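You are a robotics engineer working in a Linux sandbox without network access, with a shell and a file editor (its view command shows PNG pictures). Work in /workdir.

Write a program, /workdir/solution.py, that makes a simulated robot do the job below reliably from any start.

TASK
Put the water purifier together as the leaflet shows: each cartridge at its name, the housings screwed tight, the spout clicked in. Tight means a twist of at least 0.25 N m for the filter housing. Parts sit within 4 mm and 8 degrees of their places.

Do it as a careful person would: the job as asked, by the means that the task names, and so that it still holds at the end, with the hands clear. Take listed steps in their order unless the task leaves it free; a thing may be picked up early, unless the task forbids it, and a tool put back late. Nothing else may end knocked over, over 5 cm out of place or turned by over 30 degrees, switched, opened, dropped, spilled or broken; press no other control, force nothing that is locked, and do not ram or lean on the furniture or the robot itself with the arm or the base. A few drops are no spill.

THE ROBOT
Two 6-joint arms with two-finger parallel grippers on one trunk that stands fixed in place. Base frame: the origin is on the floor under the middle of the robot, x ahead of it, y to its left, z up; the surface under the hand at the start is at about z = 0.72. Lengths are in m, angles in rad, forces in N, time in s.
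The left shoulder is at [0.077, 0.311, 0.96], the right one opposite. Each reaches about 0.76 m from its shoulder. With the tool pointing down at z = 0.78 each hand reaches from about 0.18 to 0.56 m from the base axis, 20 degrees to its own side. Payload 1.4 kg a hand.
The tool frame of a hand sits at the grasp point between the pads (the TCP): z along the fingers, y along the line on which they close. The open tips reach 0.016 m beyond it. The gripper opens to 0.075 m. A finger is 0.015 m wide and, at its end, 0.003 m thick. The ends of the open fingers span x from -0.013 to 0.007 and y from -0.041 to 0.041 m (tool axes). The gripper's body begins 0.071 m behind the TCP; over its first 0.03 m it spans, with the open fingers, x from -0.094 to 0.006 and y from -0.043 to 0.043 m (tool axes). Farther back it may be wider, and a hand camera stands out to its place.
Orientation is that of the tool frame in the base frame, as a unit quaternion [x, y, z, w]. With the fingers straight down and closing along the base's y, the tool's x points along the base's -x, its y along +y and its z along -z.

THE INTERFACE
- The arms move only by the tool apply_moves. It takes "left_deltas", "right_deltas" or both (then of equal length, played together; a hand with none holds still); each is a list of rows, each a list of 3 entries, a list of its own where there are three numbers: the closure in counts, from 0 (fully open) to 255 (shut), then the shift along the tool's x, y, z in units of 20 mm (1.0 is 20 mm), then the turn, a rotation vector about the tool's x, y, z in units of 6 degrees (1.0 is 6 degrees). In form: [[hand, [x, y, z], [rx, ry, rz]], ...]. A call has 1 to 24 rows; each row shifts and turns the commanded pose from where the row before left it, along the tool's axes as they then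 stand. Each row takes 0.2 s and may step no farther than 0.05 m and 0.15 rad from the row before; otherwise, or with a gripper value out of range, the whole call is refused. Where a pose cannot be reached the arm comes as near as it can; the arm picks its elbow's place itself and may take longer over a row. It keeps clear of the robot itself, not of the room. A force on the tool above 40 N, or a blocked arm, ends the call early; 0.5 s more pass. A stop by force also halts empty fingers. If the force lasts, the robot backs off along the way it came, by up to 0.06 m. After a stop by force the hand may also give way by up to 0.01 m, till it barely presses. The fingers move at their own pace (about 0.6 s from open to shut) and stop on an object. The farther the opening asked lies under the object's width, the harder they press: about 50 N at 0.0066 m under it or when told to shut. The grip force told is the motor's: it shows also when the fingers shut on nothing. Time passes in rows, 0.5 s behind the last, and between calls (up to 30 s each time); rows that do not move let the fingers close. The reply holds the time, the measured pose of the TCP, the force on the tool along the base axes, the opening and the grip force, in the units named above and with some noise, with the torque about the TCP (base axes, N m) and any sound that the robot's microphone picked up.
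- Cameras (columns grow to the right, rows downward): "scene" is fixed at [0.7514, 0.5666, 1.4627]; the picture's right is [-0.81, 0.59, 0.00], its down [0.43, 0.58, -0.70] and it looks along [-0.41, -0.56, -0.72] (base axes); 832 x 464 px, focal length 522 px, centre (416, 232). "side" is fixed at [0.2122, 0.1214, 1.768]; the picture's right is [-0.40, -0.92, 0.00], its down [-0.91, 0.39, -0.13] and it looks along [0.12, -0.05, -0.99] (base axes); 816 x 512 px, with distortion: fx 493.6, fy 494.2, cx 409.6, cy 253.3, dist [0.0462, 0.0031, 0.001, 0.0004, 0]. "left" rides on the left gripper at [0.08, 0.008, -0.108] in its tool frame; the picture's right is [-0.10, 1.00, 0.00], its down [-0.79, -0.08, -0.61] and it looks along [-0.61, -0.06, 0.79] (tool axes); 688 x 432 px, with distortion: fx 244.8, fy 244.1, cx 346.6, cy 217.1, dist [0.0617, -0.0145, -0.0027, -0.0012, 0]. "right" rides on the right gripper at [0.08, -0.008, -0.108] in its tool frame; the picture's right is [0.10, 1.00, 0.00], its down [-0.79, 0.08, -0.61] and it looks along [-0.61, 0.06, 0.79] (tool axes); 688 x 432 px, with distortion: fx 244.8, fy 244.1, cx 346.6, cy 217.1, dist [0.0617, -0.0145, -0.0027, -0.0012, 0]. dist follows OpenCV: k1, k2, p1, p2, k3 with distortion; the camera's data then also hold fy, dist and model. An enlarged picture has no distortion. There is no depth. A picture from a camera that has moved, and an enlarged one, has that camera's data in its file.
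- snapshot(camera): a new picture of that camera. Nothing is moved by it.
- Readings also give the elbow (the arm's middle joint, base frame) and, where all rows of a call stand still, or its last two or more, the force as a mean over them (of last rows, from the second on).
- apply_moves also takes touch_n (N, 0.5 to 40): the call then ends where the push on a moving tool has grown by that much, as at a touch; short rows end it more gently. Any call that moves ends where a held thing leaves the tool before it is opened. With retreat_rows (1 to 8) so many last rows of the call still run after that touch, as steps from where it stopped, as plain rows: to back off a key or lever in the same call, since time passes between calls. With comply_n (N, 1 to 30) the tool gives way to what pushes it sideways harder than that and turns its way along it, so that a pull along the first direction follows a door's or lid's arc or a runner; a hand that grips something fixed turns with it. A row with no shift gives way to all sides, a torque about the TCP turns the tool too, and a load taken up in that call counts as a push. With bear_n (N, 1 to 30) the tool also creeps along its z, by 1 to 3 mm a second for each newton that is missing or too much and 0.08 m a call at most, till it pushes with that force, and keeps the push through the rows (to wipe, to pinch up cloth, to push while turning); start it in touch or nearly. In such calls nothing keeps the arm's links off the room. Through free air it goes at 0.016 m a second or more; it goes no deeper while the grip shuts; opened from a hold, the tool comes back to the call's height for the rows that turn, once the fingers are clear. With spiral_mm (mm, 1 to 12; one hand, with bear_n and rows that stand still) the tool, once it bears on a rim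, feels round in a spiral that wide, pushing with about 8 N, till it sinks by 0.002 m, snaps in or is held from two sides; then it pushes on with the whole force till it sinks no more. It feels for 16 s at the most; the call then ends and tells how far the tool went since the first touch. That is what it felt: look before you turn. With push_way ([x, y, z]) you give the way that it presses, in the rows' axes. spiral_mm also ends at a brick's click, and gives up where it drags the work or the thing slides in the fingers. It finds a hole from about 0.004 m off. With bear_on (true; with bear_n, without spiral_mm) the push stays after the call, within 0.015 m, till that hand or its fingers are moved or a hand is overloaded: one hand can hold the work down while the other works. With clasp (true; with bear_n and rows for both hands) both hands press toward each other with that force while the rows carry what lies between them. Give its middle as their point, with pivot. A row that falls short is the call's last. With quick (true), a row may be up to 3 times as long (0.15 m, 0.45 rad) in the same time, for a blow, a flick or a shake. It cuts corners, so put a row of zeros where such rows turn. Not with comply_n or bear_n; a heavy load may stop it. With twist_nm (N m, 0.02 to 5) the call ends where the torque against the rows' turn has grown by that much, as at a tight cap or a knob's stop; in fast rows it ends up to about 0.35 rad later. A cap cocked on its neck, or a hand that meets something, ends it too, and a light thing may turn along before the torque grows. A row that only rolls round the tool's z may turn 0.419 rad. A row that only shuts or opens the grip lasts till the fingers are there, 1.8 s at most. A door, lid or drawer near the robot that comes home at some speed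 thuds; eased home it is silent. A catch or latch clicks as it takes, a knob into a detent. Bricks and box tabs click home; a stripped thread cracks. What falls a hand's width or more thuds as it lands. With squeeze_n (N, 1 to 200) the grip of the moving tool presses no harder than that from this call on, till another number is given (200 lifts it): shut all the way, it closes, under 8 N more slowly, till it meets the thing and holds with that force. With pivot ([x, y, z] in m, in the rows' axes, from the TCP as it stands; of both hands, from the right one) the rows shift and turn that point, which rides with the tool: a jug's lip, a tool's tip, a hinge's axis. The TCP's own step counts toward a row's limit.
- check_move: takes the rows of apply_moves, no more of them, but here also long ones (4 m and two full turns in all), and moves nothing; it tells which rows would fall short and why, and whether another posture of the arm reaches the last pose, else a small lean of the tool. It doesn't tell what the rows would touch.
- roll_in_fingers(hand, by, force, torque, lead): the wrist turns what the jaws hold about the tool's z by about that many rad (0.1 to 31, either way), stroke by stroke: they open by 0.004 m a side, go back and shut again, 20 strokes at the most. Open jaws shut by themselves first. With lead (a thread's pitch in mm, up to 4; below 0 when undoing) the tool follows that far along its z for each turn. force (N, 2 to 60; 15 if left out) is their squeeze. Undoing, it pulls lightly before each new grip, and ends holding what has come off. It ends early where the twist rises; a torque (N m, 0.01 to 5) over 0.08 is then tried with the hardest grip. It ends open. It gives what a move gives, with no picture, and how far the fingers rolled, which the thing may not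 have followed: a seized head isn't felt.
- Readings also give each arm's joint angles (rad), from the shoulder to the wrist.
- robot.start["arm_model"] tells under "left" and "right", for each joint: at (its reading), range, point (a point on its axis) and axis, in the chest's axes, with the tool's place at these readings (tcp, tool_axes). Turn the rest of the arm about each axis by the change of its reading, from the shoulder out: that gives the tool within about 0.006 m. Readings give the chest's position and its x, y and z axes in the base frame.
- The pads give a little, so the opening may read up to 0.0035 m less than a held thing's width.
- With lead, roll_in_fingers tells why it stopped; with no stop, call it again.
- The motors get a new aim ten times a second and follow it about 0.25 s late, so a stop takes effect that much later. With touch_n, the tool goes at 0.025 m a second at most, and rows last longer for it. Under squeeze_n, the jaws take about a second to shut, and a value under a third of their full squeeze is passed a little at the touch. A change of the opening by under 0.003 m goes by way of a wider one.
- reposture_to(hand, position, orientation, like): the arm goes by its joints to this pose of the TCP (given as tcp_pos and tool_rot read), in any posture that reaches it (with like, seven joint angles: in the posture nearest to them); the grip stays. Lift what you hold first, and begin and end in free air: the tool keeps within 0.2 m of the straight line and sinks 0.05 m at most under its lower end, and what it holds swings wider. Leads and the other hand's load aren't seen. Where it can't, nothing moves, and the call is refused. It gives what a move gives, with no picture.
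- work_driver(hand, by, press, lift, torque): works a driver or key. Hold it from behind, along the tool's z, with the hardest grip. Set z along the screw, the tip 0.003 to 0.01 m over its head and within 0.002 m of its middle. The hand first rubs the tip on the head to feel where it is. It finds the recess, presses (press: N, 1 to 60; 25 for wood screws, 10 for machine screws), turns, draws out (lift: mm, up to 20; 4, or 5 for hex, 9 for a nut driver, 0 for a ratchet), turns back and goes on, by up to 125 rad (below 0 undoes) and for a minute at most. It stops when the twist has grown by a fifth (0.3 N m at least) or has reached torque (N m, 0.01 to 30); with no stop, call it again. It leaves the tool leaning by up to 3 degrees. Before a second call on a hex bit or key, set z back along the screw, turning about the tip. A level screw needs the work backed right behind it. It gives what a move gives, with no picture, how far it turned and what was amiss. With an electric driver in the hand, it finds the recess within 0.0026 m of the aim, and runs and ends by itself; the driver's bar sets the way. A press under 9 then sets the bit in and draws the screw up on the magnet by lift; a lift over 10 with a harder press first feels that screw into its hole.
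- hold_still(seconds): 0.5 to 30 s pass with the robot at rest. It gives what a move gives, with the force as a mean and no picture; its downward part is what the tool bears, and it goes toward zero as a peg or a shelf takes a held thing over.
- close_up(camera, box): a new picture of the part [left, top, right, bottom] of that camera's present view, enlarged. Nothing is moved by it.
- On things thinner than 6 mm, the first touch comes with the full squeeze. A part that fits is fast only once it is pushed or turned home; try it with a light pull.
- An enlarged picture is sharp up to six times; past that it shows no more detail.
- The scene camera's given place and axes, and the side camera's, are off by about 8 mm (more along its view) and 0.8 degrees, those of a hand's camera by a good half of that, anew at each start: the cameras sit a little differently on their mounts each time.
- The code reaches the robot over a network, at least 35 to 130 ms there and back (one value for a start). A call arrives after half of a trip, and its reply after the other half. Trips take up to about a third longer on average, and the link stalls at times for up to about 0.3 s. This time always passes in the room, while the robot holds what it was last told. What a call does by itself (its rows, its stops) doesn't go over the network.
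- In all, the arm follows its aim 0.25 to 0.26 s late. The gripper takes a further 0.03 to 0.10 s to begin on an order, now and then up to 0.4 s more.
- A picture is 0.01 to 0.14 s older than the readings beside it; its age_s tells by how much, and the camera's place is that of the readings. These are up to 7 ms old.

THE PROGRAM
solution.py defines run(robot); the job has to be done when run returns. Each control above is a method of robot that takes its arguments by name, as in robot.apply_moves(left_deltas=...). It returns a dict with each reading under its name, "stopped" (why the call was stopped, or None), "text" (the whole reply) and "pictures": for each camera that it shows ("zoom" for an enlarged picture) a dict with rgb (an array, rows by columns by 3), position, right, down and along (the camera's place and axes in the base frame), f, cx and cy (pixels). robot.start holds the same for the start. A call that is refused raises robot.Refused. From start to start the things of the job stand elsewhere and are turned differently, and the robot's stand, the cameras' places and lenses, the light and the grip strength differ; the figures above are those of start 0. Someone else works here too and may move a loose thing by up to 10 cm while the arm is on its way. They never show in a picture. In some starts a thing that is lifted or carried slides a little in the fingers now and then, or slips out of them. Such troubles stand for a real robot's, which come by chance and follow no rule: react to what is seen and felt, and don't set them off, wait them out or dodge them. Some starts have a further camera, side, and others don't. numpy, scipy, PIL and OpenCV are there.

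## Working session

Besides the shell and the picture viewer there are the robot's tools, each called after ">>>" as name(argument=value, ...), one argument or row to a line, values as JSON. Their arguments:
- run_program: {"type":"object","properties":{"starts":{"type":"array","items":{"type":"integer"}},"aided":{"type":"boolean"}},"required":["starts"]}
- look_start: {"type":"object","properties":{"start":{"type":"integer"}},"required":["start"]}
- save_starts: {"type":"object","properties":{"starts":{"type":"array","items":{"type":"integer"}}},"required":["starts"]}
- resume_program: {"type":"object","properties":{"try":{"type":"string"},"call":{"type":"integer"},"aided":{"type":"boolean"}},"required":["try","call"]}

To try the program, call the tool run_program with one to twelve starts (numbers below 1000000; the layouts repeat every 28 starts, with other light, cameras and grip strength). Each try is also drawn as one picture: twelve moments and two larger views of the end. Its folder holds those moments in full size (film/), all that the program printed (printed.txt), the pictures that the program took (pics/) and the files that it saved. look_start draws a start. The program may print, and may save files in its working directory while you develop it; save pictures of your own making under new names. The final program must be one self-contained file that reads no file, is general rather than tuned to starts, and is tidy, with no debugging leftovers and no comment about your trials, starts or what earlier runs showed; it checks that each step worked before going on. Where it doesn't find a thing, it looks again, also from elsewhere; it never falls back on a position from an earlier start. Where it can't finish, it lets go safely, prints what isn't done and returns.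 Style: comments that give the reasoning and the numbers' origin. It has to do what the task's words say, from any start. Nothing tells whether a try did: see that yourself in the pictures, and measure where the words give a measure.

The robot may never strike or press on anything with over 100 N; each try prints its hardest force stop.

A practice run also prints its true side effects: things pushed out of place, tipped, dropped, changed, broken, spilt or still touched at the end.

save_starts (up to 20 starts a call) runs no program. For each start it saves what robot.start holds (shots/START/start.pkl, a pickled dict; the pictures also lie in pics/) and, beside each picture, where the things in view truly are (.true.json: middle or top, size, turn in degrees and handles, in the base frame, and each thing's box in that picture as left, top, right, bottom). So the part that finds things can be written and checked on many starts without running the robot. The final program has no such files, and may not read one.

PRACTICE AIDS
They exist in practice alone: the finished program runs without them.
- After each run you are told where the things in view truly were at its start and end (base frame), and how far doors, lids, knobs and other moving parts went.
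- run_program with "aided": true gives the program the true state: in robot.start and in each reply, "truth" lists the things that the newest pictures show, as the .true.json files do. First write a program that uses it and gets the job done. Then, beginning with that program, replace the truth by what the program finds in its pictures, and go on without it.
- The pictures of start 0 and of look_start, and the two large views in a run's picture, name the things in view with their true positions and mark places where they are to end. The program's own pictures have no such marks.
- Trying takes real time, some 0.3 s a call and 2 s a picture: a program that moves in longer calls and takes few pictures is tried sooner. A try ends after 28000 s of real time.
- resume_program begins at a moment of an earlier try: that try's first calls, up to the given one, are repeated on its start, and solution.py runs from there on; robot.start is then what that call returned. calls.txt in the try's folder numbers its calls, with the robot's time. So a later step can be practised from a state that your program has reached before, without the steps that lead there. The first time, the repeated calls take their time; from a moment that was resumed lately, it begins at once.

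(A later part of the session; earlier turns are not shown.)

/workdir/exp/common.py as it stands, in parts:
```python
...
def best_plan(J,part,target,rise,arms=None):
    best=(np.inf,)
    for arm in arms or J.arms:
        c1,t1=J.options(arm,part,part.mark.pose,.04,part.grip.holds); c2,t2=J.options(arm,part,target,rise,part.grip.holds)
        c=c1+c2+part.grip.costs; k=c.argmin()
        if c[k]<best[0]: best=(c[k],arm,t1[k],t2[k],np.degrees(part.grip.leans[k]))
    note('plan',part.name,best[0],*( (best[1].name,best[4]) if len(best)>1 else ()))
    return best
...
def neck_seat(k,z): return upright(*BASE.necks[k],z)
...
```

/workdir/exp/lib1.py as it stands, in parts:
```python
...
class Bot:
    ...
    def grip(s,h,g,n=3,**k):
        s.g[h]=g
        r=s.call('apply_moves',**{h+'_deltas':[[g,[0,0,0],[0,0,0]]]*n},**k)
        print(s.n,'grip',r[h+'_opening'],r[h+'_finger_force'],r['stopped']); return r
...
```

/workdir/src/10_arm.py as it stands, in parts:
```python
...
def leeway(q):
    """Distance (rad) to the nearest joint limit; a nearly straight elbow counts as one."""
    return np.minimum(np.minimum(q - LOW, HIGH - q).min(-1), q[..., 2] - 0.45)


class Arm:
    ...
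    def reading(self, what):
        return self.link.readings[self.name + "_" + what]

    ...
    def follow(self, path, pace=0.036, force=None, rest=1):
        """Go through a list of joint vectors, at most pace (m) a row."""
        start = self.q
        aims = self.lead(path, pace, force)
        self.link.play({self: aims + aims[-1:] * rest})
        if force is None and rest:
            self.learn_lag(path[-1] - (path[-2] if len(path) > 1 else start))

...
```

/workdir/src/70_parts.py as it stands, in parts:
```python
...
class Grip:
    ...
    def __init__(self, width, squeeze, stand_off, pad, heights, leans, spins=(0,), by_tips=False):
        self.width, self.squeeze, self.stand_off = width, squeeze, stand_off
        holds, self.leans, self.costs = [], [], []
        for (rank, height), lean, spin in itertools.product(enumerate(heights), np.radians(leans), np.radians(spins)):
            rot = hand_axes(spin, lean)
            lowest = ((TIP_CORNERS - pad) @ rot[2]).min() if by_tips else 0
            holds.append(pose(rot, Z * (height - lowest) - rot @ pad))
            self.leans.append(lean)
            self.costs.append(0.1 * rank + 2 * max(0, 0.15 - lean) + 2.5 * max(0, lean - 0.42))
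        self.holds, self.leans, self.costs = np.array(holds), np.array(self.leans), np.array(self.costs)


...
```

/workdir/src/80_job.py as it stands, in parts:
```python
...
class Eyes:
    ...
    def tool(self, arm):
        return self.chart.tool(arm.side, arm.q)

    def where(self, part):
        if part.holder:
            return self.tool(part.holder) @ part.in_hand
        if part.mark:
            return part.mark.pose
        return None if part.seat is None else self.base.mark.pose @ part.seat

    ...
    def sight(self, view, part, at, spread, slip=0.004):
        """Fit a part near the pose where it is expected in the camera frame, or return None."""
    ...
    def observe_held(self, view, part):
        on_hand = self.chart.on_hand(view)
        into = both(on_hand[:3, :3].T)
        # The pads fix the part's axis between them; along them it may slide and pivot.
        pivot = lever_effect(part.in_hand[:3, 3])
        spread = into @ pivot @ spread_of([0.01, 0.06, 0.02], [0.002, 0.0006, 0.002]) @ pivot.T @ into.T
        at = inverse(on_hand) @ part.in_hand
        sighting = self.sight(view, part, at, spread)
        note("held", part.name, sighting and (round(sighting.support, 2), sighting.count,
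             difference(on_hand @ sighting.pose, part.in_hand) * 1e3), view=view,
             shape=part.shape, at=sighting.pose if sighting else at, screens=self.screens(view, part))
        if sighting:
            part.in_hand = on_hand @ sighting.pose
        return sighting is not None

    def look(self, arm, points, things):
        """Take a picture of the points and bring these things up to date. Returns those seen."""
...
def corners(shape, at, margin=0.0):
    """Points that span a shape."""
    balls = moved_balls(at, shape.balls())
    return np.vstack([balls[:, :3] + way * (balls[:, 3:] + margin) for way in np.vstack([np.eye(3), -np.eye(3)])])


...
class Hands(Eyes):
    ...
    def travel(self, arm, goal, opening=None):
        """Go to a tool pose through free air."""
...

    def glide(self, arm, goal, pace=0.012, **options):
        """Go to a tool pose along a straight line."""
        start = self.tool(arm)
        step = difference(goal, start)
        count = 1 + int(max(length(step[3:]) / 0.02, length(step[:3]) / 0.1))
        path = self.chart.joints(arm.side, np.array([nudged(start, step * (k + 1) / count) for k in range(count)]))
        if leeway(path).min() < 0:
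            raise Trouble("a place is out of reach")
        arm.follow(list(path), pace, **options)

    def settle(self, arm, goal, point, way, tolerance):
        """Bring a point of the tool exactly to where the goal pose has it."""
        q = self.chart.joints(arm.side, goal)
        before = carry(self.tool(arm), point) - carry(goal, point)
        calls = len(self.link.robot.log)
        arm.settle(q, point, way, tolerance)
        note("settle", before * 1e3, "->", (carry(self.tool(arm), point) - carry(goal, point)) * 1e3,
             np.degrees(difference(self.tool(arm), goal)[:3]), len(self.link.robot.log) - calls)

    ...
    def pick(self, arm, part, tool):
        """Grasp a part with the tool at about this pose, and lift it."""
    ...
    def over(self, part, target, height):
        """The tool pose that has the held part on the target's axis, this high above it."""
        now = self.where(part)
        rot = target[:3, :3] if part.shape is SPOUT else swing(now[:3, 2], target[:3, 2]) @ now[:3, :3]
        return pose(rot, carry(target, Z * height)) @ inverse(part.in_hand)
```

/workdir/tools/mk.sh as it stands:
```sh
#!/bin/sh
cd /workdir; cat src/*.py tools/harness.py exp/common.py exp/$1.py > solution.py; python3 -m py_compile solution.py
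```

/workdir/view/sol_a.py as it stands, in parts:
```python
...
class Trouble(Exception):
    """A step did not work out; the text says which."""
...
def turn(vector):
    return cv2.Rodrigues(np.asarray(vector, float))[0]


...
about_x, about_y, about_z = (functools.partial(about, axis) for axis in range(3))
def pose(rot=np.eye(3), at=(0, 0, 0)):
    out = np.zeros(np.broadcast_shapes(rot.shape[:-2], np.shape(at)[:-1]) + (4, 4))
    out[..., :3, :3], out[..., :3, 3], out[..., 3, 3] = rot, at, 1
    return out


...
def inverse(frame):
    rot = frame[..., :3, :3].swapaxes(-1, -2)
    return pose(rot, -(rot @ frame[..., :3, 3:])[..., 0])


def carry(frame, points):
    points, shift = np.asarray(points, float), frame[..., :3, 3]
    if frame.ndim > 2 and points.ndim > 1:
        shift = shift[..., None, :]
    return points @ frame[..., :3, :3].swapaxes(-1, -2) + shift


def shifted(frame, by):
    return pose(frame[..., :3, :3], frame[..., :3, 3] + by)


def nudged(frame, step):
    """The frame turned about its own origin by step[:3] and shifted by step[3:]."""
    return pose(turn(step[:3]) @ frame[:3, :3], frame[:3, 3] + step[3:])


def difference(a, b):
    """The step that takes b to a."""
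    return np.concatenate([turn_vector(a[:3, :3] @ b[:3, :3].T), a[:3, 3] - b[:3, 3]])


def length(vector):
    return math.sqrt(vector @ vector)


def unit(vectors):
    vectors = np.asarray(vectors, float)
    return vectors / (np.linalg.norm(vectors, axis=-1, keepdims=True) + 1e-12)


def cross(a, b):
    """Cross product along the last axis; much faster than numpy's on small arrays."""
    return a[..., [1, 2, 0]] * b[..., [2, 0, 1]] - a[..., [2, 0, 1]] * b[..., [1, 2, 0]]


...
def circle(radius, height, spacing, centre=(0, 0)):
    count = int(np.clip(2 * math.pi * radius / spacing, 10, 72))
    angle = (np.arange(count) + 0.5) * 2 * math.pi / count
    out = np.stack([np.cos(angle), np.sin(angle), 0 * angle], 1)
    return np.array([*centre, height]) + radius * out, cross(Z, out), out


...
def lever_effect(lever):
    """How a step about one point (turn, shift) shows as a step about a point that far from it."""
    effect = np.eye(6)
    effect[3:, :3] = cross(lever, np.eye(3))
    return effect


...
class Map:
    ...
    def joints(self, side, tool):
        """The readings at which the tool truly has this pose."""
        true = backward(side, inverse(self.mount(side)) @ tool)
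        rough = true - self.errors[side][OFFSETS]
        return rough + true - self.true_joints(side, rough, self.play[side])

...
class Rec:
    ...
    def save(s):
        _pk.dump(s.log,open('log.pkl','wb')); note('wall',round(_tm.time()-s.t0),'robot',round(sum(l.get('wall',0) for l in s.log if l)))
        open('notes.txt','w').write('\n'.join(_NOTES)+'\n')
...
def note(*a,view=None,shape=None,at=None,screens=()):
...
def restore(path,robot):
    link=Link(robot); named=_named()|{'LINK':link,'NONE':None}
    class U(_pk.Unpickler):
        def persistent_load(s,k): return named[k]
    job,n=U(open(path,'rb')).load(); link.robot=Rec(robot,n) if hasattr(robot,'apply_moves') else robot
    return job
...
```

>>> resume_program(
  try="015_start10",
  call=16,
)

```text
start 10: the program ran to its end; ended at 287 s after 199 calls; force stops 0; side effects: wf seal1 is still touched; picture: runs/017_start10/film.png
truly, at the start (base frame, m): purifier base middle [0.379, 0.083, 0.745], turned -34.0 degrees; seal ring middle [0.335, 0.306, 0.738], turned -90.0 degrees; sediment cartridge middle [0.451, 0.455, 0.778], turned -132.0 degrees; end plug middle [0.568, 0.381, 0.733], turned -98.0 degrees; seal ring middle [0.425, 0.306, 0.738], turned -90.0 degrees; carbon cartridge middle [0.513, 0.514, 0.77], turned 88.0 degrees; end plug middle [0.237, 0.25, 0.733], turned 53.0 degrees; seal ring middle [0.515, 0.306, 0.738], turned -90.0 degrees; mineral cartridge middle [0.221, 0.421, 0.737], turned 85.0 degrees; end plug middle [0.605, 0.319, 0.733], turned -3.0 degrees; filter housing middle [0.276, -0.076, 0.746], turned -179.0 degrees; filter housing middle [0.414, -0.292, 0.794], turned 18.0 degrees; filter housing middle [0.57, -0.13, 0.746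], turned -5.0 degrees; purifier spout middle [0.273, -0.305, 0.834], turned -102.0 degrees; housing board middle [0.379, -0.275, 0.736], turned -101.0 degrees; tea packet middle [0.43, -0.54, 0.731], turned -82.0 degrees
truly, at the end (base frame, m): purifier base middle [0.379, 0.083, 0.745], turned -34.0 degrees; seal ring middle [0.335, 0.306, 0.738], turned -90.0 degrees; sediment cartridge middle [0.451, 0.455, 0.778], turned -132.0 degrees; end plug middle [0.568, 0.381, 0.733], turned -98.0 degrees; seal ring middle [0.38, 0.094, 0.783], turned -126.0 degrees; carbon cartridge middle [0.513, 0.514, 0.77], turned 88.0 degrees; end plug middle [0.237, 0.25, 0.733], turned 53.0 degrees; seal ring middle [0.515, 0.306, 0.738], turned -90.0 degrees; mineral cartridge middle [0.221, 0.421, 0.737], turned 85.0 degrees; end plug middle [0.605, 0.319, 0.733], turned -3.0 degrees; filter housing middle [0.276, -0.076, 0.746], turned -179.0 degrees; filter housing middle [0.414, -0.292, 0.794], turned 18.0 degrees; filter housing middle [0.57, -0.13, 0.746], turned -5.0 degrees; purifier spout middle [0.273, -0.305, 0.834], turned -102.0 degrees; cartridge board middle [0.425, 0.37, 0.731], turned -90.0 degrees; housing board middle [0.379, -0.275, 0.736], turned -101.0 degrees
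```

```bash
cd /workdir; R=$(ls -d runs/*|tail -1); grep -e TRIAL -e STOP -e SOUND -e wall $R/notes.txt; grep settle $R/notes.txt | head -14
```

```text
33 TRIAL (0 0) pivoted -0.999 from [-0.2  0.2 16.1] to [-1.   0.2 10.9] F [-6.9  4.7 10.1]
48 TRIAL (1 0) pivoted 2.672 from [ 1.   0.  15.4] to [2.7 0.2 3.5] F [-1.   2.2  7.9]
68 TRIAL (-1 0) pivoted -2.085 from [-1.8  0.5 14.9] to [-1.7 -0.3 12. ] F [-2.8  2.1 13.5]
86 TRIAL (0 1) pivoted 0 from [ 0.2  0.6 14.6] to [1.  0.4 7.7] F [-2.4  1.5 11.3]
97 TRIAL (0 -1) pivoted 0 from [-0.3 -0.7 16.1] to [-0.3 -2.   9.9] F [-1.   1.6 11.9]
104 TRIAL (0 0) pivoted 0 from [-0.2  0.2 16.9] to [ 1.3 -1.2  7.4] F [-1.6  1.7  8.5]
124 TRIAL (2 0) pivoted 0 from [ 1.3  0.3 14.8] to [ 1.6 -0.7  6.8] F [-1.4  0.2  7.1]
138 TRIAL (-2 0) pivoted 15.03 from [-1.9  0.1 15.1] to [-2.9  0.1 11.9] F [-5.4  2.  16.3]
157 TRIAL (0 2) pivoted 3.519 from [ 0.1  2.  15.3] to [-3.2  1.4 11.7] F [-8.8  3.2 15.7]
174 TRIAL (0 -2) pivoted 1.188 from [-0.1 -1.6 14.6] to [-0.9 -0.8 11.2] F [-9.6  4.1 19.2]
183 TRIAL (0 0) pivoted 0 from [-0.3 -0.2 14.3] to [0.7 1.2 5.6] F [-3.2  2.4 11.4]
196 TRIAL (3 0) pivoted 4.718 from [ 3.4 -0.  14.9] to [2.3 1.7 6.1] F [-8.7  6.  14.6]
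214 TRIAL (-3 0) pivoted 0.1623 from [-3.3  0.  14.5] to [-7.6 -0.4 12.3] F [-6.   2.5 13.8]
215 wall 396 robot 388
22 settle [-3.2 -1.  -0.6] -> [ 0.285 -0.386  0.084] [ 0.508 -0.28  -0.255] 2
31 settle [-4.4  4.1 -1.9] -> [ 0.353  0.142 -0.54 ] [-0.384 -0.073  0.219] 4
32 settle [ 0.071 -0.32   0.563] -> [ 0.071 -0.32   0.563] [-1.5 -0.6  0. ] 0
43 settle [-1.5  2.3  2.3] -> [-0.2  0.2  1.2] [ 0.197 -0.32   0.052] 8
47 settle [-0.2  1.   1.3] -> [ 0.002 -0.014 -0.116] [-0.404  0.018 -0.09 ] 3
58 settle [-3.2  2.2 -1.8] -> [-0.8  1.8 -0.7] [-0.159  0.192  0.183] 8
67 settle [-1.6  0.6 -0.4] -> [ 0.349 -0.883 -0.586] [-0.106 -0.169  0.032] 8
76 settle [-1.1  0.6 -1.2] -> [ 0.007  0.097 -0.905] [-0.209  0.176  0.012] 6
85 settle [ 0.254  0.677 -0.85 ] -> [ 0.101  0.414 -0.856] [-0.359  0.271 -0.028] 8
92 settle [ 0.4 -0.1 -2.2] -> [-0.001 -0.317  0.762] [ 0.251 -0.283  0.049] 4
96 settle [0.292 0.323 0.679] -> [ 0.054 -0.37   0.599] [-0.32   0.089  0.002] 3
102 settle [-1.3  1.1 -2.9] -> [-0.  -0.3  1.4] [-0.123  0.179  0.374] 3
103 settle [ 0.1 -0.3  1.4] -> [ 0.1 -0.3  1.4] [-0.17   0.199  0.   ] 0
114 settle [ 0.6  0.3 -2.9] -> [ 1.3  0.6 -1.1] [-0.377  0.115  0.329] 8
```

```bash
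cd /workdir; export OMP_NUM_THREADS=1; python3 - <<'E'
p='/workdir/src/80_job.py'; s=open(p).read()
s=s.replace('''        at = inverse(on_hand) @ part.in_hand
        sighting = self.sight(view, part, at, spread)
''','''        sighting = None
        for pivoted in (0, 0.12, -0.12, 0.25, -0.25):
            at = inverse(on_hand) @ pose(about_y(pivoted), part.grip.pad) @ shifted(part.in_hand, -part.grip.pad)
            fit = self.sight(view, part, at, spread)
            if fit and (sighting is None or fit.support > sighting.support):
                sighting = fit
            if sighting and sighting.support > 0.8:
                break
''').replace("pivot = lever_effect(part.in_hand[:3, 3])","pivot = lever_effect(part.in_hand[:3, 3] - part.grip.pad)")
a=s.index('    def glide('); b=s.index('    def settle(')
s=s[:a]+'''    def glide(self, arm, goals, pace=0.012, **options):
        """Go to a tool pose, or through a stack of them, along straight lines."""
        tools = [self.tool(arm)]
        for goal in np.reshape(goals, (-1, 4, 4)):
            start, step = tools[-1], difference(goal, tools[-1])
            count = 1 + int(max(length(step[3:]) / 0.02, length(step[:3]) / 0.1))
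            tools += [nudged(start, step * (k + 1) / count) for k in range(count)]
        path = self.chart.joints(arm.side, np.array(tools[1:]))
        if leeway(path).min() < 0:
            raise Trouble("a place is out of reach")
        arm.follow(list(path), pace, **options)

'''+s[b:]
open(p,'w').write(s)
p='/workdir/src/70_parts.py'; s=open(p).read()
s=s.replace("self.width, self.squeeze, self.stand_off = width, squeeze, stand_off","self.width, self.squeeze, self.stand_off, self.pad = width, squeeze, stand_off, pad")
open(p,'w').write(s)
E
cat > exp/p2.py <<'E'
def hook(J,arm,part,rim,r,steps,d=np.zeros(3)):
    level=J.over(part,rim,0); ax=unit(level[:3,0]*[1,1,0]); ay=cross(Z,ax); low=rim[:3,3]+ax*r
    return np.array([pose(turn(ay*np.radians(t)),low+d+(ax*u+Z*w)*1e-3)@shifted(level,-low) for t,u,w in steps])
def run(robot):
    J=restore('/workdir/runs/015_start10/ck_survey.pkl',robot); robot=J.link.robot
    try:
        k=1; part=J.parts[k]; target=lambda:J.base.mark.pose@neck_seat(k,.03)
        c,arm,t1,t2,_=best_plan(J,part,shifted(target(),Z*.003),.05,J.arms[:1])
        J.pick(arm,part,t1); J.travel(arm,shifted(t2,Z*.03)); J.look(arm,None,[part,J.base])
        rim=lambda:J.base.mark.pose@neck_seat(k,.0431)
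        t=J.tool(arm); ax=unit(t[:3,0]*[1,1,0]); ay=cross(Z,ax)
        def rel(): e=J.where(part)[:3,3]-target()[:3,3]; return np.array([e@ax,e@ay,e[2]])*1e3
        for off in [(0,0,0),(0,0,0),(0,1.5,0),(0,-1.5,0),(1.5,0,0),(-1.5,0,0),(0,0,1.5),(0,0,-1.5),(0,0,0),(0,2.5,0)]:
            d=(off[0]*ax+off[1]*ay+off[2]*Z)*1e-3
            J.glide(arm,hook(J,arm,part,rim(),.024,[(10,3.5,3)],d),.006,rest=2); old=part.in_hand
            J.look(arm,np.vstack([corners(part.shape,J.where(part),.01),carry(target(),circle(.07,0,1)[0])]),[part,J.base])
            G=hook(J,arm,part,rim(),.024,[(10,3.5,3),(10,3.5,-3),(10,-2,-3),(3,-3,-4),(0,-3,-6),(0,-2,-11)],d)
            J.settle(arm,G[0],part.in_hand[:3,3],Z,.0008); a=rel()
            J.glide(arm,G[1:],.002,rest=2); b=rel()
            note('TRIAL',off,'pivoted',np.degrees(difference(part.in_hand,old)[1]),'from',a,'to',b,'F',np.array(arm.reading('wrist_force')))
            J.glide(arm,J.over(part,target(),.022),.003)
    finally: robot.save()
E
tools/mk.sh p2
```

```text
(no output)
```

>>> resume_program(
  try="015_start10",
  call=16,
)

```text
start 10: the program ran to its end; ended at 209 s after 85 calls; force stops 0; side effects: wf seal1 is still touched; picture: runs/018_start10/film.png
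truly, at the start (base frame, m): purifier base middle [0.379, 0.083, 0.745], turned -34.0 degrees; seal ring middle [0.335, 0.306, 0.738], turned -90.0 degrees; sediment cartridge middle [0.451, 0.455, 0.778], turned -132.0 degrees; end plug middle [0.568, 0.381, 0.733], turned -98.0 degrees; seal ring middle [0.425, 0.306, 0.738], turned -90.0 degrees; carbon cartridge middle [0.513, 0.514, 0.77], turned 88.0 degrees; end plug middle [0.237, 0.25, 0.733], turned 53.0 degrees; seal ring middle [0.515, 0.306, 0.738], turned -90.0 degrees; mineral cartridge middle [0.221, 0.421, 0.737], turned 85.0 degrees; end plug middle [0.605, 0.319, 0.733], turned -3.0 degrees; filter housing middle [0.276, -0.076, 0.746], turned -179.0 degrees; filter housing middle [0.414, -0.292, 0.794], turned 18.0 degrees; filter housing middle [0.57, -0.13, 0.746], turned -5.0 degrees; purifier spout middle [0.273, -0.305, 0.834], turned -102.0 degrees; housing board middle [0.379, -0.275, 0.736], turned -101.0 degrees; tea packet middle [0.43, -0.54, 0.731], turned -82.0 degrees
truly, at the end (base frame, m): purifier base middle [0.379, 0.083, 0.745], turned -34.0 degrees; seal ring middle [0.335, 0.306, 0.738], turned -90.0 degrees; sediment cartridge middle [0.451, 0.455, 0.778], turned -132.0 degrees; end plug middle [0.568, 0.381, 0.733], turned -98.0 degrees; seal ring middle [0.368, 0.098, 0.77], turned -129.0 degrees; carbon cartridge middle [0.513, 0.514, 0.77], turned 88.0 degrees; end plug middle [0.237, 0.25, 0.733], turned 53.0 degrees; seal ring middle [0.515, 0.306, 0.738], turned -90.0 degrees; mineral cartridge middle [0.221, 0.421, 0.737], turned 85.0 degrees; end plug middle [0.605, 0.319, 0.733], turned -3.0 degrees; filter housing middle [0.276, -0.076, 0.746], turned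 -179.0 degrees; filter housing middle [0.414, -0.292, 0.794], turned 18.0 degrees; filter housing middle [0.57, -0.13, 0.746], turned -5.0 degrees; purifier spout middle [0.273, -0.305, 0.834], turned -102.0 degrees; cartridge board middle [0.425, 0.37, 0.731], turned -90.0 degrees; housing board middle [0.379, -0.275, 0.736], turned -101.0 degrees
```

```bash
cd /workdir; R=$(ls -d runs/*|tail -1); grep -e TRIAL -e STOP -e SOUND -e wall -e held $R/notes.txt
```

```text
27 held seal ring (0.97 116 [ 16.7   5.3 -26.   -0.    1.   -1.2])
29 held seal ring (0.98 125 [ 5.9 -5.2 -8.5 -0.  -0.2  0.2])
33 TRIAL (0 0 0) pivoted -0.2954 from [ 3.6  0.1 19.4] to [ 4.5 -0.  12.4] F [-2.5  3.  12.7]
36 held seal ring (0.98 126 [ -7.7 -93.    7.8  -0.5  -0.3  -0.3])
41 TRIAL (0 0 0) pivoted -5.327 from [ 4.4 -0.3 19.1] to [ 4.9  1.1 13.7] F [-3.3  0.7 15.1]
44 held seal ring (0.97 124 [ -3.8 -26.7   3.3   0.3   0.2   0.2])
47 TRIAL (0 1.5 0) pivoted -1.532 from [ 3.3  1.9 20.7] to [ 5.   1.4 13.7] F [-2.3  0.7 14.8]
50 held seal ring (0.99 127 [ -2.3 -27.4   1.9  -0.2  -0.2   0.1])
55 TRIAL (0 -1.5 0) pivoted -1.57 from [ 4.1 -1.5 20.6] to [ 1.6 -0.6  1.5] F [ 0.3 -0.1  4.8]
58 held seal ring (0.98 125 [-0.4 -1.8  0.1 -0.1  0.4 -0.4])
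62 TRIAL (1.5 0 0) pivoted -0.1028 from [ 4.8 -0.1 20. ] to [ 6.  -0.1 13.5] F [-2.2  1.3 12.4]
65 held seal ring (1 127 [ -4.6 -40.4   2.8  -0.    0.    0.2])
70 TRIAL (-1.5 0 0) pivoted -2.314 from [ 2.5  0.4 19.2] to [ 0.8 -0.6  1.4] F [ 0.3 -0.5  4.9]
73 held seal ring (0.98 124 [-1.6  2.   1.1  0.6 -0.2 -0.3])
77 TRIAL (0 0 1.5) pivoted 0.1141 from [ 3.5 -0.3 21.9] to [ 1.3 -0.7  3.2] F [0.1 0.1 2.2]
80 held seal ring (0.99 127 [ 2.8 -2.4 -1.8 -0.3 -0.2  0.2])
84 TRIAL (0 0 -1.5) pivoted -0.1369 from [ 3.7 -0.4 17.5] to [ 4.7  0.4 12.6] F [-2.6  2.2 11.6]
87 held seal ring (0.99 126 [ -7.6 -69.5   2.6  -0.3   0.3  -0.3])
93 TRIAL (0 0 0) pivoted -3.983 from [ 4.1 -0.3 19.2] to [ 1.  -0.6  2. ] F [-0.4  0.3  1.8]
96 held seal ring (1 127 [ 0.1 -2.2 -0.  -0.1 -0.1  0.4])
100 TRIAL (0 2.5 0) pivoted -0.1264 from [ 4.2  2.2 19.6] to [ 1.7  2.9 13.9] F [-1.3  0.8  9.4]
101 wall 309 robot 302
```

```bash
cd /workdir && ls -la . src tools exp && wc -l src/*.py && cat src/00_head.py src/10_arm.py
```

```text
.:
total 124
drwxr-xr-x 11 agent agent  4096 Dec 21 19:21 .
drwxr-xr-x 22 root  root   4096 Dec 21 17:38 ..
drwxr-xr-x  2 agent agent  4096 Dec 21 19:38 __pycache__
drwxr-xr-x  2 agent agent  4096 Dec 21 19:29 exp
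drwxr-xr-x  2 agent agent  4096 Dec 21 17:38 pics
drwxr-xr-x 32 agent agent  4096 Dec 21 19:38 runs
drwxr-xr-x 30 agent agent  4096 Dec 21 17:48 shots
-rw-r--r--  1 agent agent 78979 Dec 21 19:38 solution.py
drwxr-xr-x  2 agent agent  4096 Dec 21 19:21 src
drwxr-xr-x  3 agent agent  4096 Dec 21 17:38 start0
drwxr-xr-x  2 agent agent  4096 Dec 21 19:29 tools
drwxr-xr-x  3 agent agent  4096 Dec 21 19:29 view

exp:
total 72
drwxr-xr-x  2 agent agent 4096 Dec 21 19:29 .
drwxr-xr-x 11 agent agent 4096 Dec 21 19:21 ..
-rw-r--r--  1 agent agent 4844 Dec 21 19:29 common.py
-rw-r--r--  1 agent agent 1083 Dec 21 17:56 e1.py
-rw-r--r--  1 agent agent 1667 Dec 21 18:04 e2.py
-rw-r--r--  1 agent agent 1413 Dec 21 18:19 e3.py
-rw-r--r--  1 agent agent 1072 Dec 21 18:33 e4.py
-rw-r--r--  1 agent agent 1862 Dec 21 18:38 e5.py
-rw-r--r--  1 agent agent 1852 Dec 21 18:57 g5.py
-rw-r--r--  1 agent agent 3198 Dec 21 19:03 g6.py
-rw-r--r--  1 agent agent  889 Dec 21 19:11 g7.py
-rw-r--r--  1 agent agent 2414 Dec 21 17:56 lib0.py
-rw-r--r--  1 agent agent 5517 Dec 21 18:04 lib1.py
-rw-r--r--  1 agent agent  764 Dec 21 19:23 p1.py
-rw-r--r--  1 agent agent 1674 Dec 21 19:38 p2.py
-rw-r--r--  1 agent agent 1057 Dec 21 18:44 s1.py

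src:
total 96
drwxr-xr-x  2 agent agent  4096 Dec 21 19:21 .
drwxr-xr-x 11 agent agent  4096 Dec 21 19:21 ..
-rw-r--r--  1 agent agent  3335 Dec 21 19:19 00_head.py
-rw-r--r--  1 agent agent 11638 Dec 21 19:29 10_arm.py
-rw-r--r--  1 agent agent 12335 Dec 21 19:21 20_shapes.py
-rw-r--r--  1 agent agent  8622 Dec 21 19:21 30_view.py
-rw-r--r--  1 agent agent  9169 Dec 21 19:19 40_map.py
-rw-r--r--  1 agent agent  3953 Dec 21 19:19 50_find.py
-rw-r--r--  1 agent agent  5054 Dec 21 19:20 60_room.py
-rw-r--r--  1 agent agent  2408 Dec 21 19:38 70_parts.py
-rw-r--r--  1 agent agent 12625 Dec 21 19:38 80_job.py

tools:
total 96
drwxr-xr-x  2 agent agent 4096 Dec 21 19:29 .
drwxr-xr-x 11 agent agent 4096 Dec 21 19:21 ..
-rw-r--r--  1 agent agent 4462 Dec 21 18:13 basefit.py
-rw-r--r--  1 agent agent 1611 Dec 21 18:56 cols.py
-rw-r--r--  1 agent agent  901 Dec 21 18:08 data.py
-rw-r--r--  1 agent agent 1138 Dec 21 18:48 dev.py
-rw-r--r--  1 agent agent 2202 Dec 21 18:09 efit.py
-rw-r--r--  1 agent agent 3419 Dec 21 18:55 fing.py
-rw-r--r--  1 agent agent  571 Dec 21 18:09 g1.py
-rw-r--r--  1 agent agent 1622 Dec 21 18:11 g2.py
-rw-r--r--  1 agent agent  948 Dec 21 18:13 g3.py
-rw-r--r--  1 agent agent 2766 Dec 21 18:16 g4.py
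-rw-r--r--  1 agent agent 2098 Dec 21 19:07 geo.py
-rw-r--r--  1 agent agent 3322 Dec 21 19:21 harness.py
-rw-r--r--  1 agent agent 1206 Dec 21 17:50 kin0.py
-rw-r--r--  1 agent agent 1789 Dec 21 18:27 maps.py
-rwxr-xr-x  1 agent agent  126 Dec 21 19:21 mk.sh
-rw-r--r--  1 agent agent  526 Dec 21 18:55 mkcal.py
-rw-r--r--  1 agent agent  713 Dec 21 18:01 mos.py
-rw-r--r--  1 agent agent 2546 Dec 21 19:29 off.py
-rw-r--r--  1 agent agent 1014 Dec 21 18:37 stiff.py
-rw-r--r--  1 agent agent 1495 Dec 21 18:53 t_base.py
-rw-r--r--  1 agent agent  355 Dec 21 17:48 truth.py
  114 src/00_head.py
  250 src/10_arm.py
  249 src/20_shapes.py
  150 src/30_view.py
  172 src/40_map.py
   76 src/50_find.py
   97 src/60_room.py
   44 src/70_parts.py
  237 src/80_job.py
 1389 total
"""Put the water purifier together: seal rings, cartridges, end plugs, housings, spout."""
import functools
import heapq
import itertools
import math

import cv2
import numpy as np

X, Y, Z = np.eye(3)
TABLE = 0.72


class Trouble(Exception):
    """A step did not work out; the text says which."""


# ---------------------------------------------------------------- geometry
# A pose is a 4 x 4 matrix; most helpers also take stacks of them. Lengths are in m, angles in rad.

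def turn(vector):
    return cv2.Rodrigues(np.asarray(vector, float))[0]


def turn_vector(rot):
    sine = np.array([rot[2, 1] - rot[1, 2], rot[0, 2] - rot[2, 0], rot[1, 0] - rot[0, 1]]) / 2
    size, cosine = length(sine), (rot[0, 0] + rot[1, 1] + rot[2, 2] - 1) / 2
    if size < 1e-6:
        return sine if cosine > 0 else cv2.Rodrigues(np.array(rot[:3, :3]))[0].ravel()
    return sine * math.atan2(size, cosine) / size


def about(axis, angle):
    first, second = (axis + 1) % 3, (axis + 2) % 3
    rot = np.zeros(np.shape(angle) + (3, 3))
    rot[..., axis, axis] = 1
    rot[..., first, first] = rot[..., second, second] = np.cos(angle)
    rot[..., second, first] = np.sin(angle)
    rot[..., first, second] = -rot[..., second, first]
    return rot


about_x, about_y, about_z = (functools.partial(about, axis) for axis in range(3))


def pose(rot=np.eye(3), at=(0, 0, 0)):
    out = np.zeros(np.broadcast_shapes(rot.shape[:-2], np.shape(at)[:-1]) + (4, 4))
    out[..., :3, :3], out[..., :3, 3], out[..., 3, 3] = rot, at, 1
    return out


def upright(x, y, z, yaw=0.0):
    return pose(about_z(yaw), [x, y, z])


def inverse(frame):
    rot = frame[..., :3, :3].swapaxes(-1, -2)
    return pose(rot, -(rot @ frame[..., :3, 3:])[..., 0])


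def carry(frame, points):
    points, shift = np.asarray(points, float), frame[..., :3, 3]
    if frame.ndim > 2 and points.ndim > 1:
        shift = shift[..., None, :]
    return points @ frame[..., :3, :3].swapaxes(-1, -2) + shift


def shifted(frame, by):
    return pose(frame[..., :3, :3], frame[..., :3, 3] + by)


def nudged(frame, step):
    """The frame turned about its own origin by step[:3] and shifted by step[3:]."""
    return pose(turn(step[:3]) @ frame[:3, :3], frame[:3, 3] + step[3:])


def difference(a, b):
    """The step that takes b to a."""
    return np.concatenate([turn_vector(a[:3, :3] @ b[:3, :3].T), a[:3, 3] - b[:3, 3]])


def length(vector):
    return math.sqrt(vector @ vector)


def unit(vectors):
    vectors = np.asarray(vectors, float)
    return vectors / (np.linalg.norm(vectors, axis=-1, keepdims=True) + 1e-12)


def cross(a, b):
    """Cross product along the last axis; much faster than numpy's on small arrays."""
    return a[..., [1, 2, 0]] * b[..., [2, 0, 1]] - a[..., [2, 0, 1]] * b[..., [1, 2, 0]]


def heading(vector):
    return math.atan2(vector[1], vector[0])


def wrapped(angle):
    return (angle + math.pi) % (2 * math.pi) - math.pi


def swing(start, end):
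    """The smallest rotation that takes one unit vector to another."""
    axis = cross(start, end)
    return turn(unit(axis) * math.atan2(length(axis), start @ end))


def hand_axes(yaw, tilt=0.0):
    """Fingers down, then tilted towards the heading yaw; the camera is on the side behind them."""
    return about_z(yaw) @ about_y(np.negative(tilt)) @ np.diag([-1.0, 1.0, -1.0])


# ---------------------------------------------------------------- the arms
# Link lengths and joint ranges are those of robot.start["arm_model"]. The joints are: swing,
# shoulder, elbow, wrist pitch, wrist yaw, roll (the third of the seven readings is a dummy).

SIDE = {"left": 1, "right": -1}
LOW = np.array([-2.583, -1.536, 0.035, -1.536, 0.035, -2.059])
HIGH = np.array([3.019, 2.059, 3.054, 1.536, 3.107, 2.059])
UPPER_ARM, FOREARM, WRIST_LINK = 0.264, np.array([0.245, 0, 0.06]), 0.074
WRIST_TO_TCP = np.array([0.044, 0, 0.1663])
TOOL_AT_REST = about_y(math.pi / 2)
# A joint acts as a spring (N m/rad, from its lag under a known load) with dry friction: it comes
# to rest about this far (rad) behind its aim.
STIFFNESS = np.array([80.0, 80, 80, 10, 10, 10])
FRICTION_LAG = np.array([0.006, 0.027, 0.019, 0.019, 0.015, 0.014])
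FULL_OPENING = 0.075


def shoulder(side):
    return np.array([0.06, 0.3 * side, 0.96])


def forward(side, q):
    """Tool pose, and a point on and the direction of each joint's axis."""
    q = np.moveaxis(q, -1, 0)
    swung, pitch = about_z(-side * q[0]), q[1] + q[2] - math.pi / 2
    top = shoulder(side) + 0.02 * swung[..., 0]
    elbow = top + (swung @ about_y(q[1]))[..., 2] * UPPER_ARM
    cuff = elbow + swung @ about_y(pitch) @ FOREARM
    bent = swung @ about_y(pitch + q[3])
    wrist = cuff + WRIST_LINK * bent[..., 0]
    turned = bent @ about_z(side * (q[4] - math.pi / 2))
    rot = turned @ about_x(-side * q[5]) @ TOOL_AT_REST
    across = swung[..., 1]
    return (pose(rot, wrist + rot @ WRIST_TO_TCP),
            np.stack([top - 0.02 * swung[..., 0], top, elbow, cuff, wrist, wrist], -2),
            np.stack([-side * swung[..., 2], across, across, across, side * bent[..., 2], -side * turned[..., 0]], -2))


def backward(side, tool):
    """Joint angles for a tool pose with the elbow up; a pose too far away gives a straight elbow."""
    x, y, z = np.moveaxis(carry(tool, -WRIST_TO_TCP) - shoulder(side), -1, 0)
    swung = np.arctan2(y, x)
    local = about_z(-swung) @ tool[..., :3, :3] @ TOOL_AT_REST.T
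    yaw = np.arcsin(np.clip(local[..., 1, 0], -1, 1))
    pitch, roll = np.arctan2(-local[..., 2, 0], local[..., 0, 0]), np.arctan2(-local[..., 1, 2], local[..., 1, 1])
    out, up = np.hypot(x, y) - 0.02 - WRIST_LINK * np.cos(pitch), z + WRIST_LINK * np.sin(pitch)
    fore = length(FOREARM)
    bend = np.arccos(np.clip((out * out + up * up - UPPER_ARM ** 2 - fore ** 2) / (2 * UPPER_ARM * fore), -1, 1))
    lift = np.arctan2(out, up) - np.arctan2(fore * np.sin(bend), UPPER_ARM + fore * np.cos(bend))
    elbow = bend + math.atan2(FOREARM[2], FOREARM[0])
    return np.stack([-side * swung, lift, elbow, pitch - lift - elbow + math.pi / 2,
                     math.pi / 2 + side * yaw, -side * roll], -1)


def jacobian(side, q, point=None):
    """Turn (rows 0 to 2) and shift (rows 3 to 5) of a point on the tool for each joint."""
    tool, origins, axes = forward(side, q)
    point = tool[:3, 3] if point is None else point
    return np.vstack([axes.T, cross(axes, point - origins).T])


def leeway(q):
    """Distance (rad) to the nearest joint limit; a nearly straight elbow counts as one."""
    return np.minimum(np.minimum(q - LOW, HIGH - q).min(-1), q[..., 2] - 0.45)


class Arm:
    """Moves one arm by joint angles, leading each joint by its friction lag."""

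    def __init__(self, link, name):
        self.link, self.name, self.side = link, name, SIDE[name]
        self.closure = 0
        self.aim = self.q
        self.lag_up, self.lag_down = FRICTION_LAG.copy(), -FRICTION_LAG
        self.pulse_boost = np.zeros((2, 6))

    def reading(self, what):
        return self.link.readings[self.name + "_" + what]

    @property
    def opening(self):
        return self.reading("opening")

    @property
    def q(self):
        """The joint readings have three decimals, the TCP four: refine the one by the other."""
        q = np.delete(self.reading("joint angles"), 2)
        shift = jacobian(self.side, q)[3:]
        error = self.reading("tcp_pos") - forward(self.side, q)[0][:3, 3]
        return q + shift.T @ np.linalg.solve(shift @ shift.T + 0.03 * np.eye(3), error)

    def slack(self):
        """Offset of the aim at which friction holds a joint equally well both ways."""
        return (self.lag_up + self.lag_down) / 2

    def rows(self, aims):
        rows, here = [], forward(self.side, self.aim)[0]
        for aim in aims:
            there = forward(self.side, aim)[0]
            step = inverse(here) @ there
            rows.append([self.closure, (step[:3, 3] / 0.02).tolist(), (turn_vector(step) / math.radians(6)).tolist()])
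            here = there
        return rows

    def stride(self, a, b):
        step = difference(forward(self.side, a)[0], forward(self.side, b)[0])
        return length(step[3:]), length(step[:3])

    def lead(self, path, pace, force=None):
        """Aims, one a row, that take the joints along the path and make the tool exert the force."""
        here = self.q
        dense = []
        for a, b in zip([here] + list(path), path):
            far, turned = self.stride(a, b)
            count = max(1, math.ceil(max(far / pace, turned / min(0.12, 5 * pace), np.abs(b - a).max() / 0.2)))
            dense += [a + (b - a) * (k + 1) / count for k in range(count)]
        if pace > 0.01:
            # Ease out, so that inertia does not carry the joints past their usual lag.
            before = dense[-2] if len(dense) > 1 else here
            dense[-1:] = [before + (dense[-1] - before) * share for share in (0.55, 0.85, 1)]
        half = (self.lag_up - self.lag_down) / 2
        way = np.clip((self.aim - here - self.slack()) / half, -0.5, 0.5)
        aims, last = [], self.aim
        for k, q in enumerate(dense):
            ahead = dense[min(k + 3, len(dense) - 1)] - (dense[k - 1] if k else here)
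            way = np.where(np.abs(ahead) > 0.0015, np.sign(ahead), way)
            aim = q + self.slack() + way * half
            if force is not None:
                aim = aim + jacobian(self.side, q)[3:].T @ force / STIFFNESS
            aims += self.ramp(last, aim)
            last = aims[-1]
        return aims

    def ramp(self, start, aim):
        """Aims from start to aim that keep within the 0.05 m and 0.15 rad of a row."""
        aim = np.clip(aim, LOW + 0.005, HIGH - 0.005)
        for count in itertools.count(1):
            aims = [start + (aim - start) * (k + 1) / count for k in range(count)]
            if all(far < 0.049 and turned < 0.147 for far, turned in map(self.stride, [start] + aims, aims)):
                return aims

    def follow(self, path, pace=0.036, force=None, rest=1):
        """Go through a list of joint vectors, at most pace (m) a row."""
        start = self.q
        aims = self.lead(path, pace, force)
        self.link.play({self: aims + aims[-1:] * rest})
        if force is None and rest:
            self.learn_lag(path[-1] - (path[-2] if len(path) > 1 else start))

    def learn_lag(self, last_step):
        """Friction differs between arms, so follow the lag of joints that have just slid."""
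        lag = self.aim - self.q
        for known, way in ((self.lag_up, 1), (self.lag_down, -1)):
            slid = (way * last_step > 0.02) & (np.abs(lag - known) < 0.012)
            known[slid] += 0.3 * (lag - known)[slid]

    def settle(self, goal, point, way, tolerance, tries=8):
        """Bring a point in the tool frame onto the line along way on which the joints goal have it.

        Under a steady aim a joint breaks loose with a jump of 5 to 10 mrad, some mm at the tool. A
        pulse of one row moves it by as little as 1 mrad and leaves no tension behind. The wrist
        answers pulses most evenly, so it does the last millimetres alone.
        """
        sideways = np.eye(3) - np.outer(way, way)
        for _ in range(tries):
            q = self.q
            effect = jacobian(self.side, q, carry(forward(self.side, q)[0], point))
            turned, error = np.split(effect @ (goal - q), 2)
            off = length(sideways @ error)
            if abs(error @ way) > 0.002 or length(turned) > 0.035 or off > 0.005:
                step = np.where(np.abs(goal - q) > 0.003, goal - q, 0)
            elif off > tolerance:
                wrist, step = sideways @ effect[3:, 3:5], np.zeros(6)
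                step[3:5] = np.linalg.solve(wrist.T @ wrist + 0.001 * np.eye(2), wrist.T @ error)
                step[np.abs(step) < min(0.001, np.abs(step).max() / 2)] = 0
            else:
                return
            if np.abs(step).max() > 0.02:
                self.follow([q + step], rest=2)
            else:
                self.pulse(np.clip(step, -0.01, 0.01))

    def pulse(self, step):
        q, way = self.q, np.sign(step)
        half, which = (self.lag_up - self.lag_down) / 2, ((way > 0).astype(int), np.arange(6))
        size = half * (1.55 + self.pulse_boost[which]) + 2.2 * np.abs(step)
        rest = q + self.slack()
        self.link.play({self: [rest + way * size, rest + 0.5 * step]}, quick=True)
        short = (np.abs(step) - way * (self.q - q)) * np.abs(way)
        self.pulse_boost[which] = np.clip(self.pulse_boost[which] + np.clip(short / half, -0.25, 0.25), -0.4, 1.0)

    def relax(self):
        """Take the tension out of the joints without moving them."""
        self.link.play({self: self.ramp(self.aim, self.q + self.slack())})

    def ask_opening(self, opening):
        """The fingers go to this opening during the next move."""
        self.closure = int(round(255 * (1 - min(opening, FULL_OPENING) / FULL_OPENING)))

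    def set_opening(self, opening, squeeze=200):
        self.ask_opening(opening)
        self.link.play({self: [self.aim] * 2}, squeeze_n=squeeze)

    def resync(self):
        """After a call that ended early the aim is unknown; reposture_to sets it absolutely."""
        q = self.q
        tool = forward(self.side, q)[0]
        vector = turn_vector(tool)
        angle = length(vector)
        self.link.call("reposture_to", hand=self.name, position=tool[:3, 3].tolist(),
                       orientation=[*(unit(vector) * math.sin(angle / 2)), math.cos(angle / 2)],
                       like=np.insert(q, 2, 0).tolist())
        self.aim = q


class Stopped(Trouble):
    """A move ended before its last row."""


class Link:
    """The connection to the robot and its newest readings."""

    def __init__(self, robot):
        self.robot, self.readings = robot, robot.start

    def call(self, name, **arguments):
        reply = getattr(self.robot, name)(**arguments)
        if "time_s" in reply:
            self.readings = reply
        return reply

    def play(self, aims, **options):
        """Play a list of aims for one arm or for both."""
        count = max(map(len, aims.values()))
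        aims = {arm: own + own[-1:] * (count - len(own)) for arm, own in aims.items()}
        for first in range(0, count, 24):
            part = {arm: own[first:first + 24] for arm, own in aims.items()}
            reply = self.call("apply_moves", **{arm.name + "_deltas": arm.rows(own) for arm, own in part.items()},
                              **options)
            for arm, own in part.items():
                arm.aim = own[-1]
            if reply["stopped"] or "out of reach" in reply["text"]:
                for arm in part:
                    if "commanded pose is now the measured one" in reply["text"]:
                        arm.aim = arm.q
                    else:
                        arm.resync()
                raise Stopped(reply["stopped"] or "a pose was out of reach")
```

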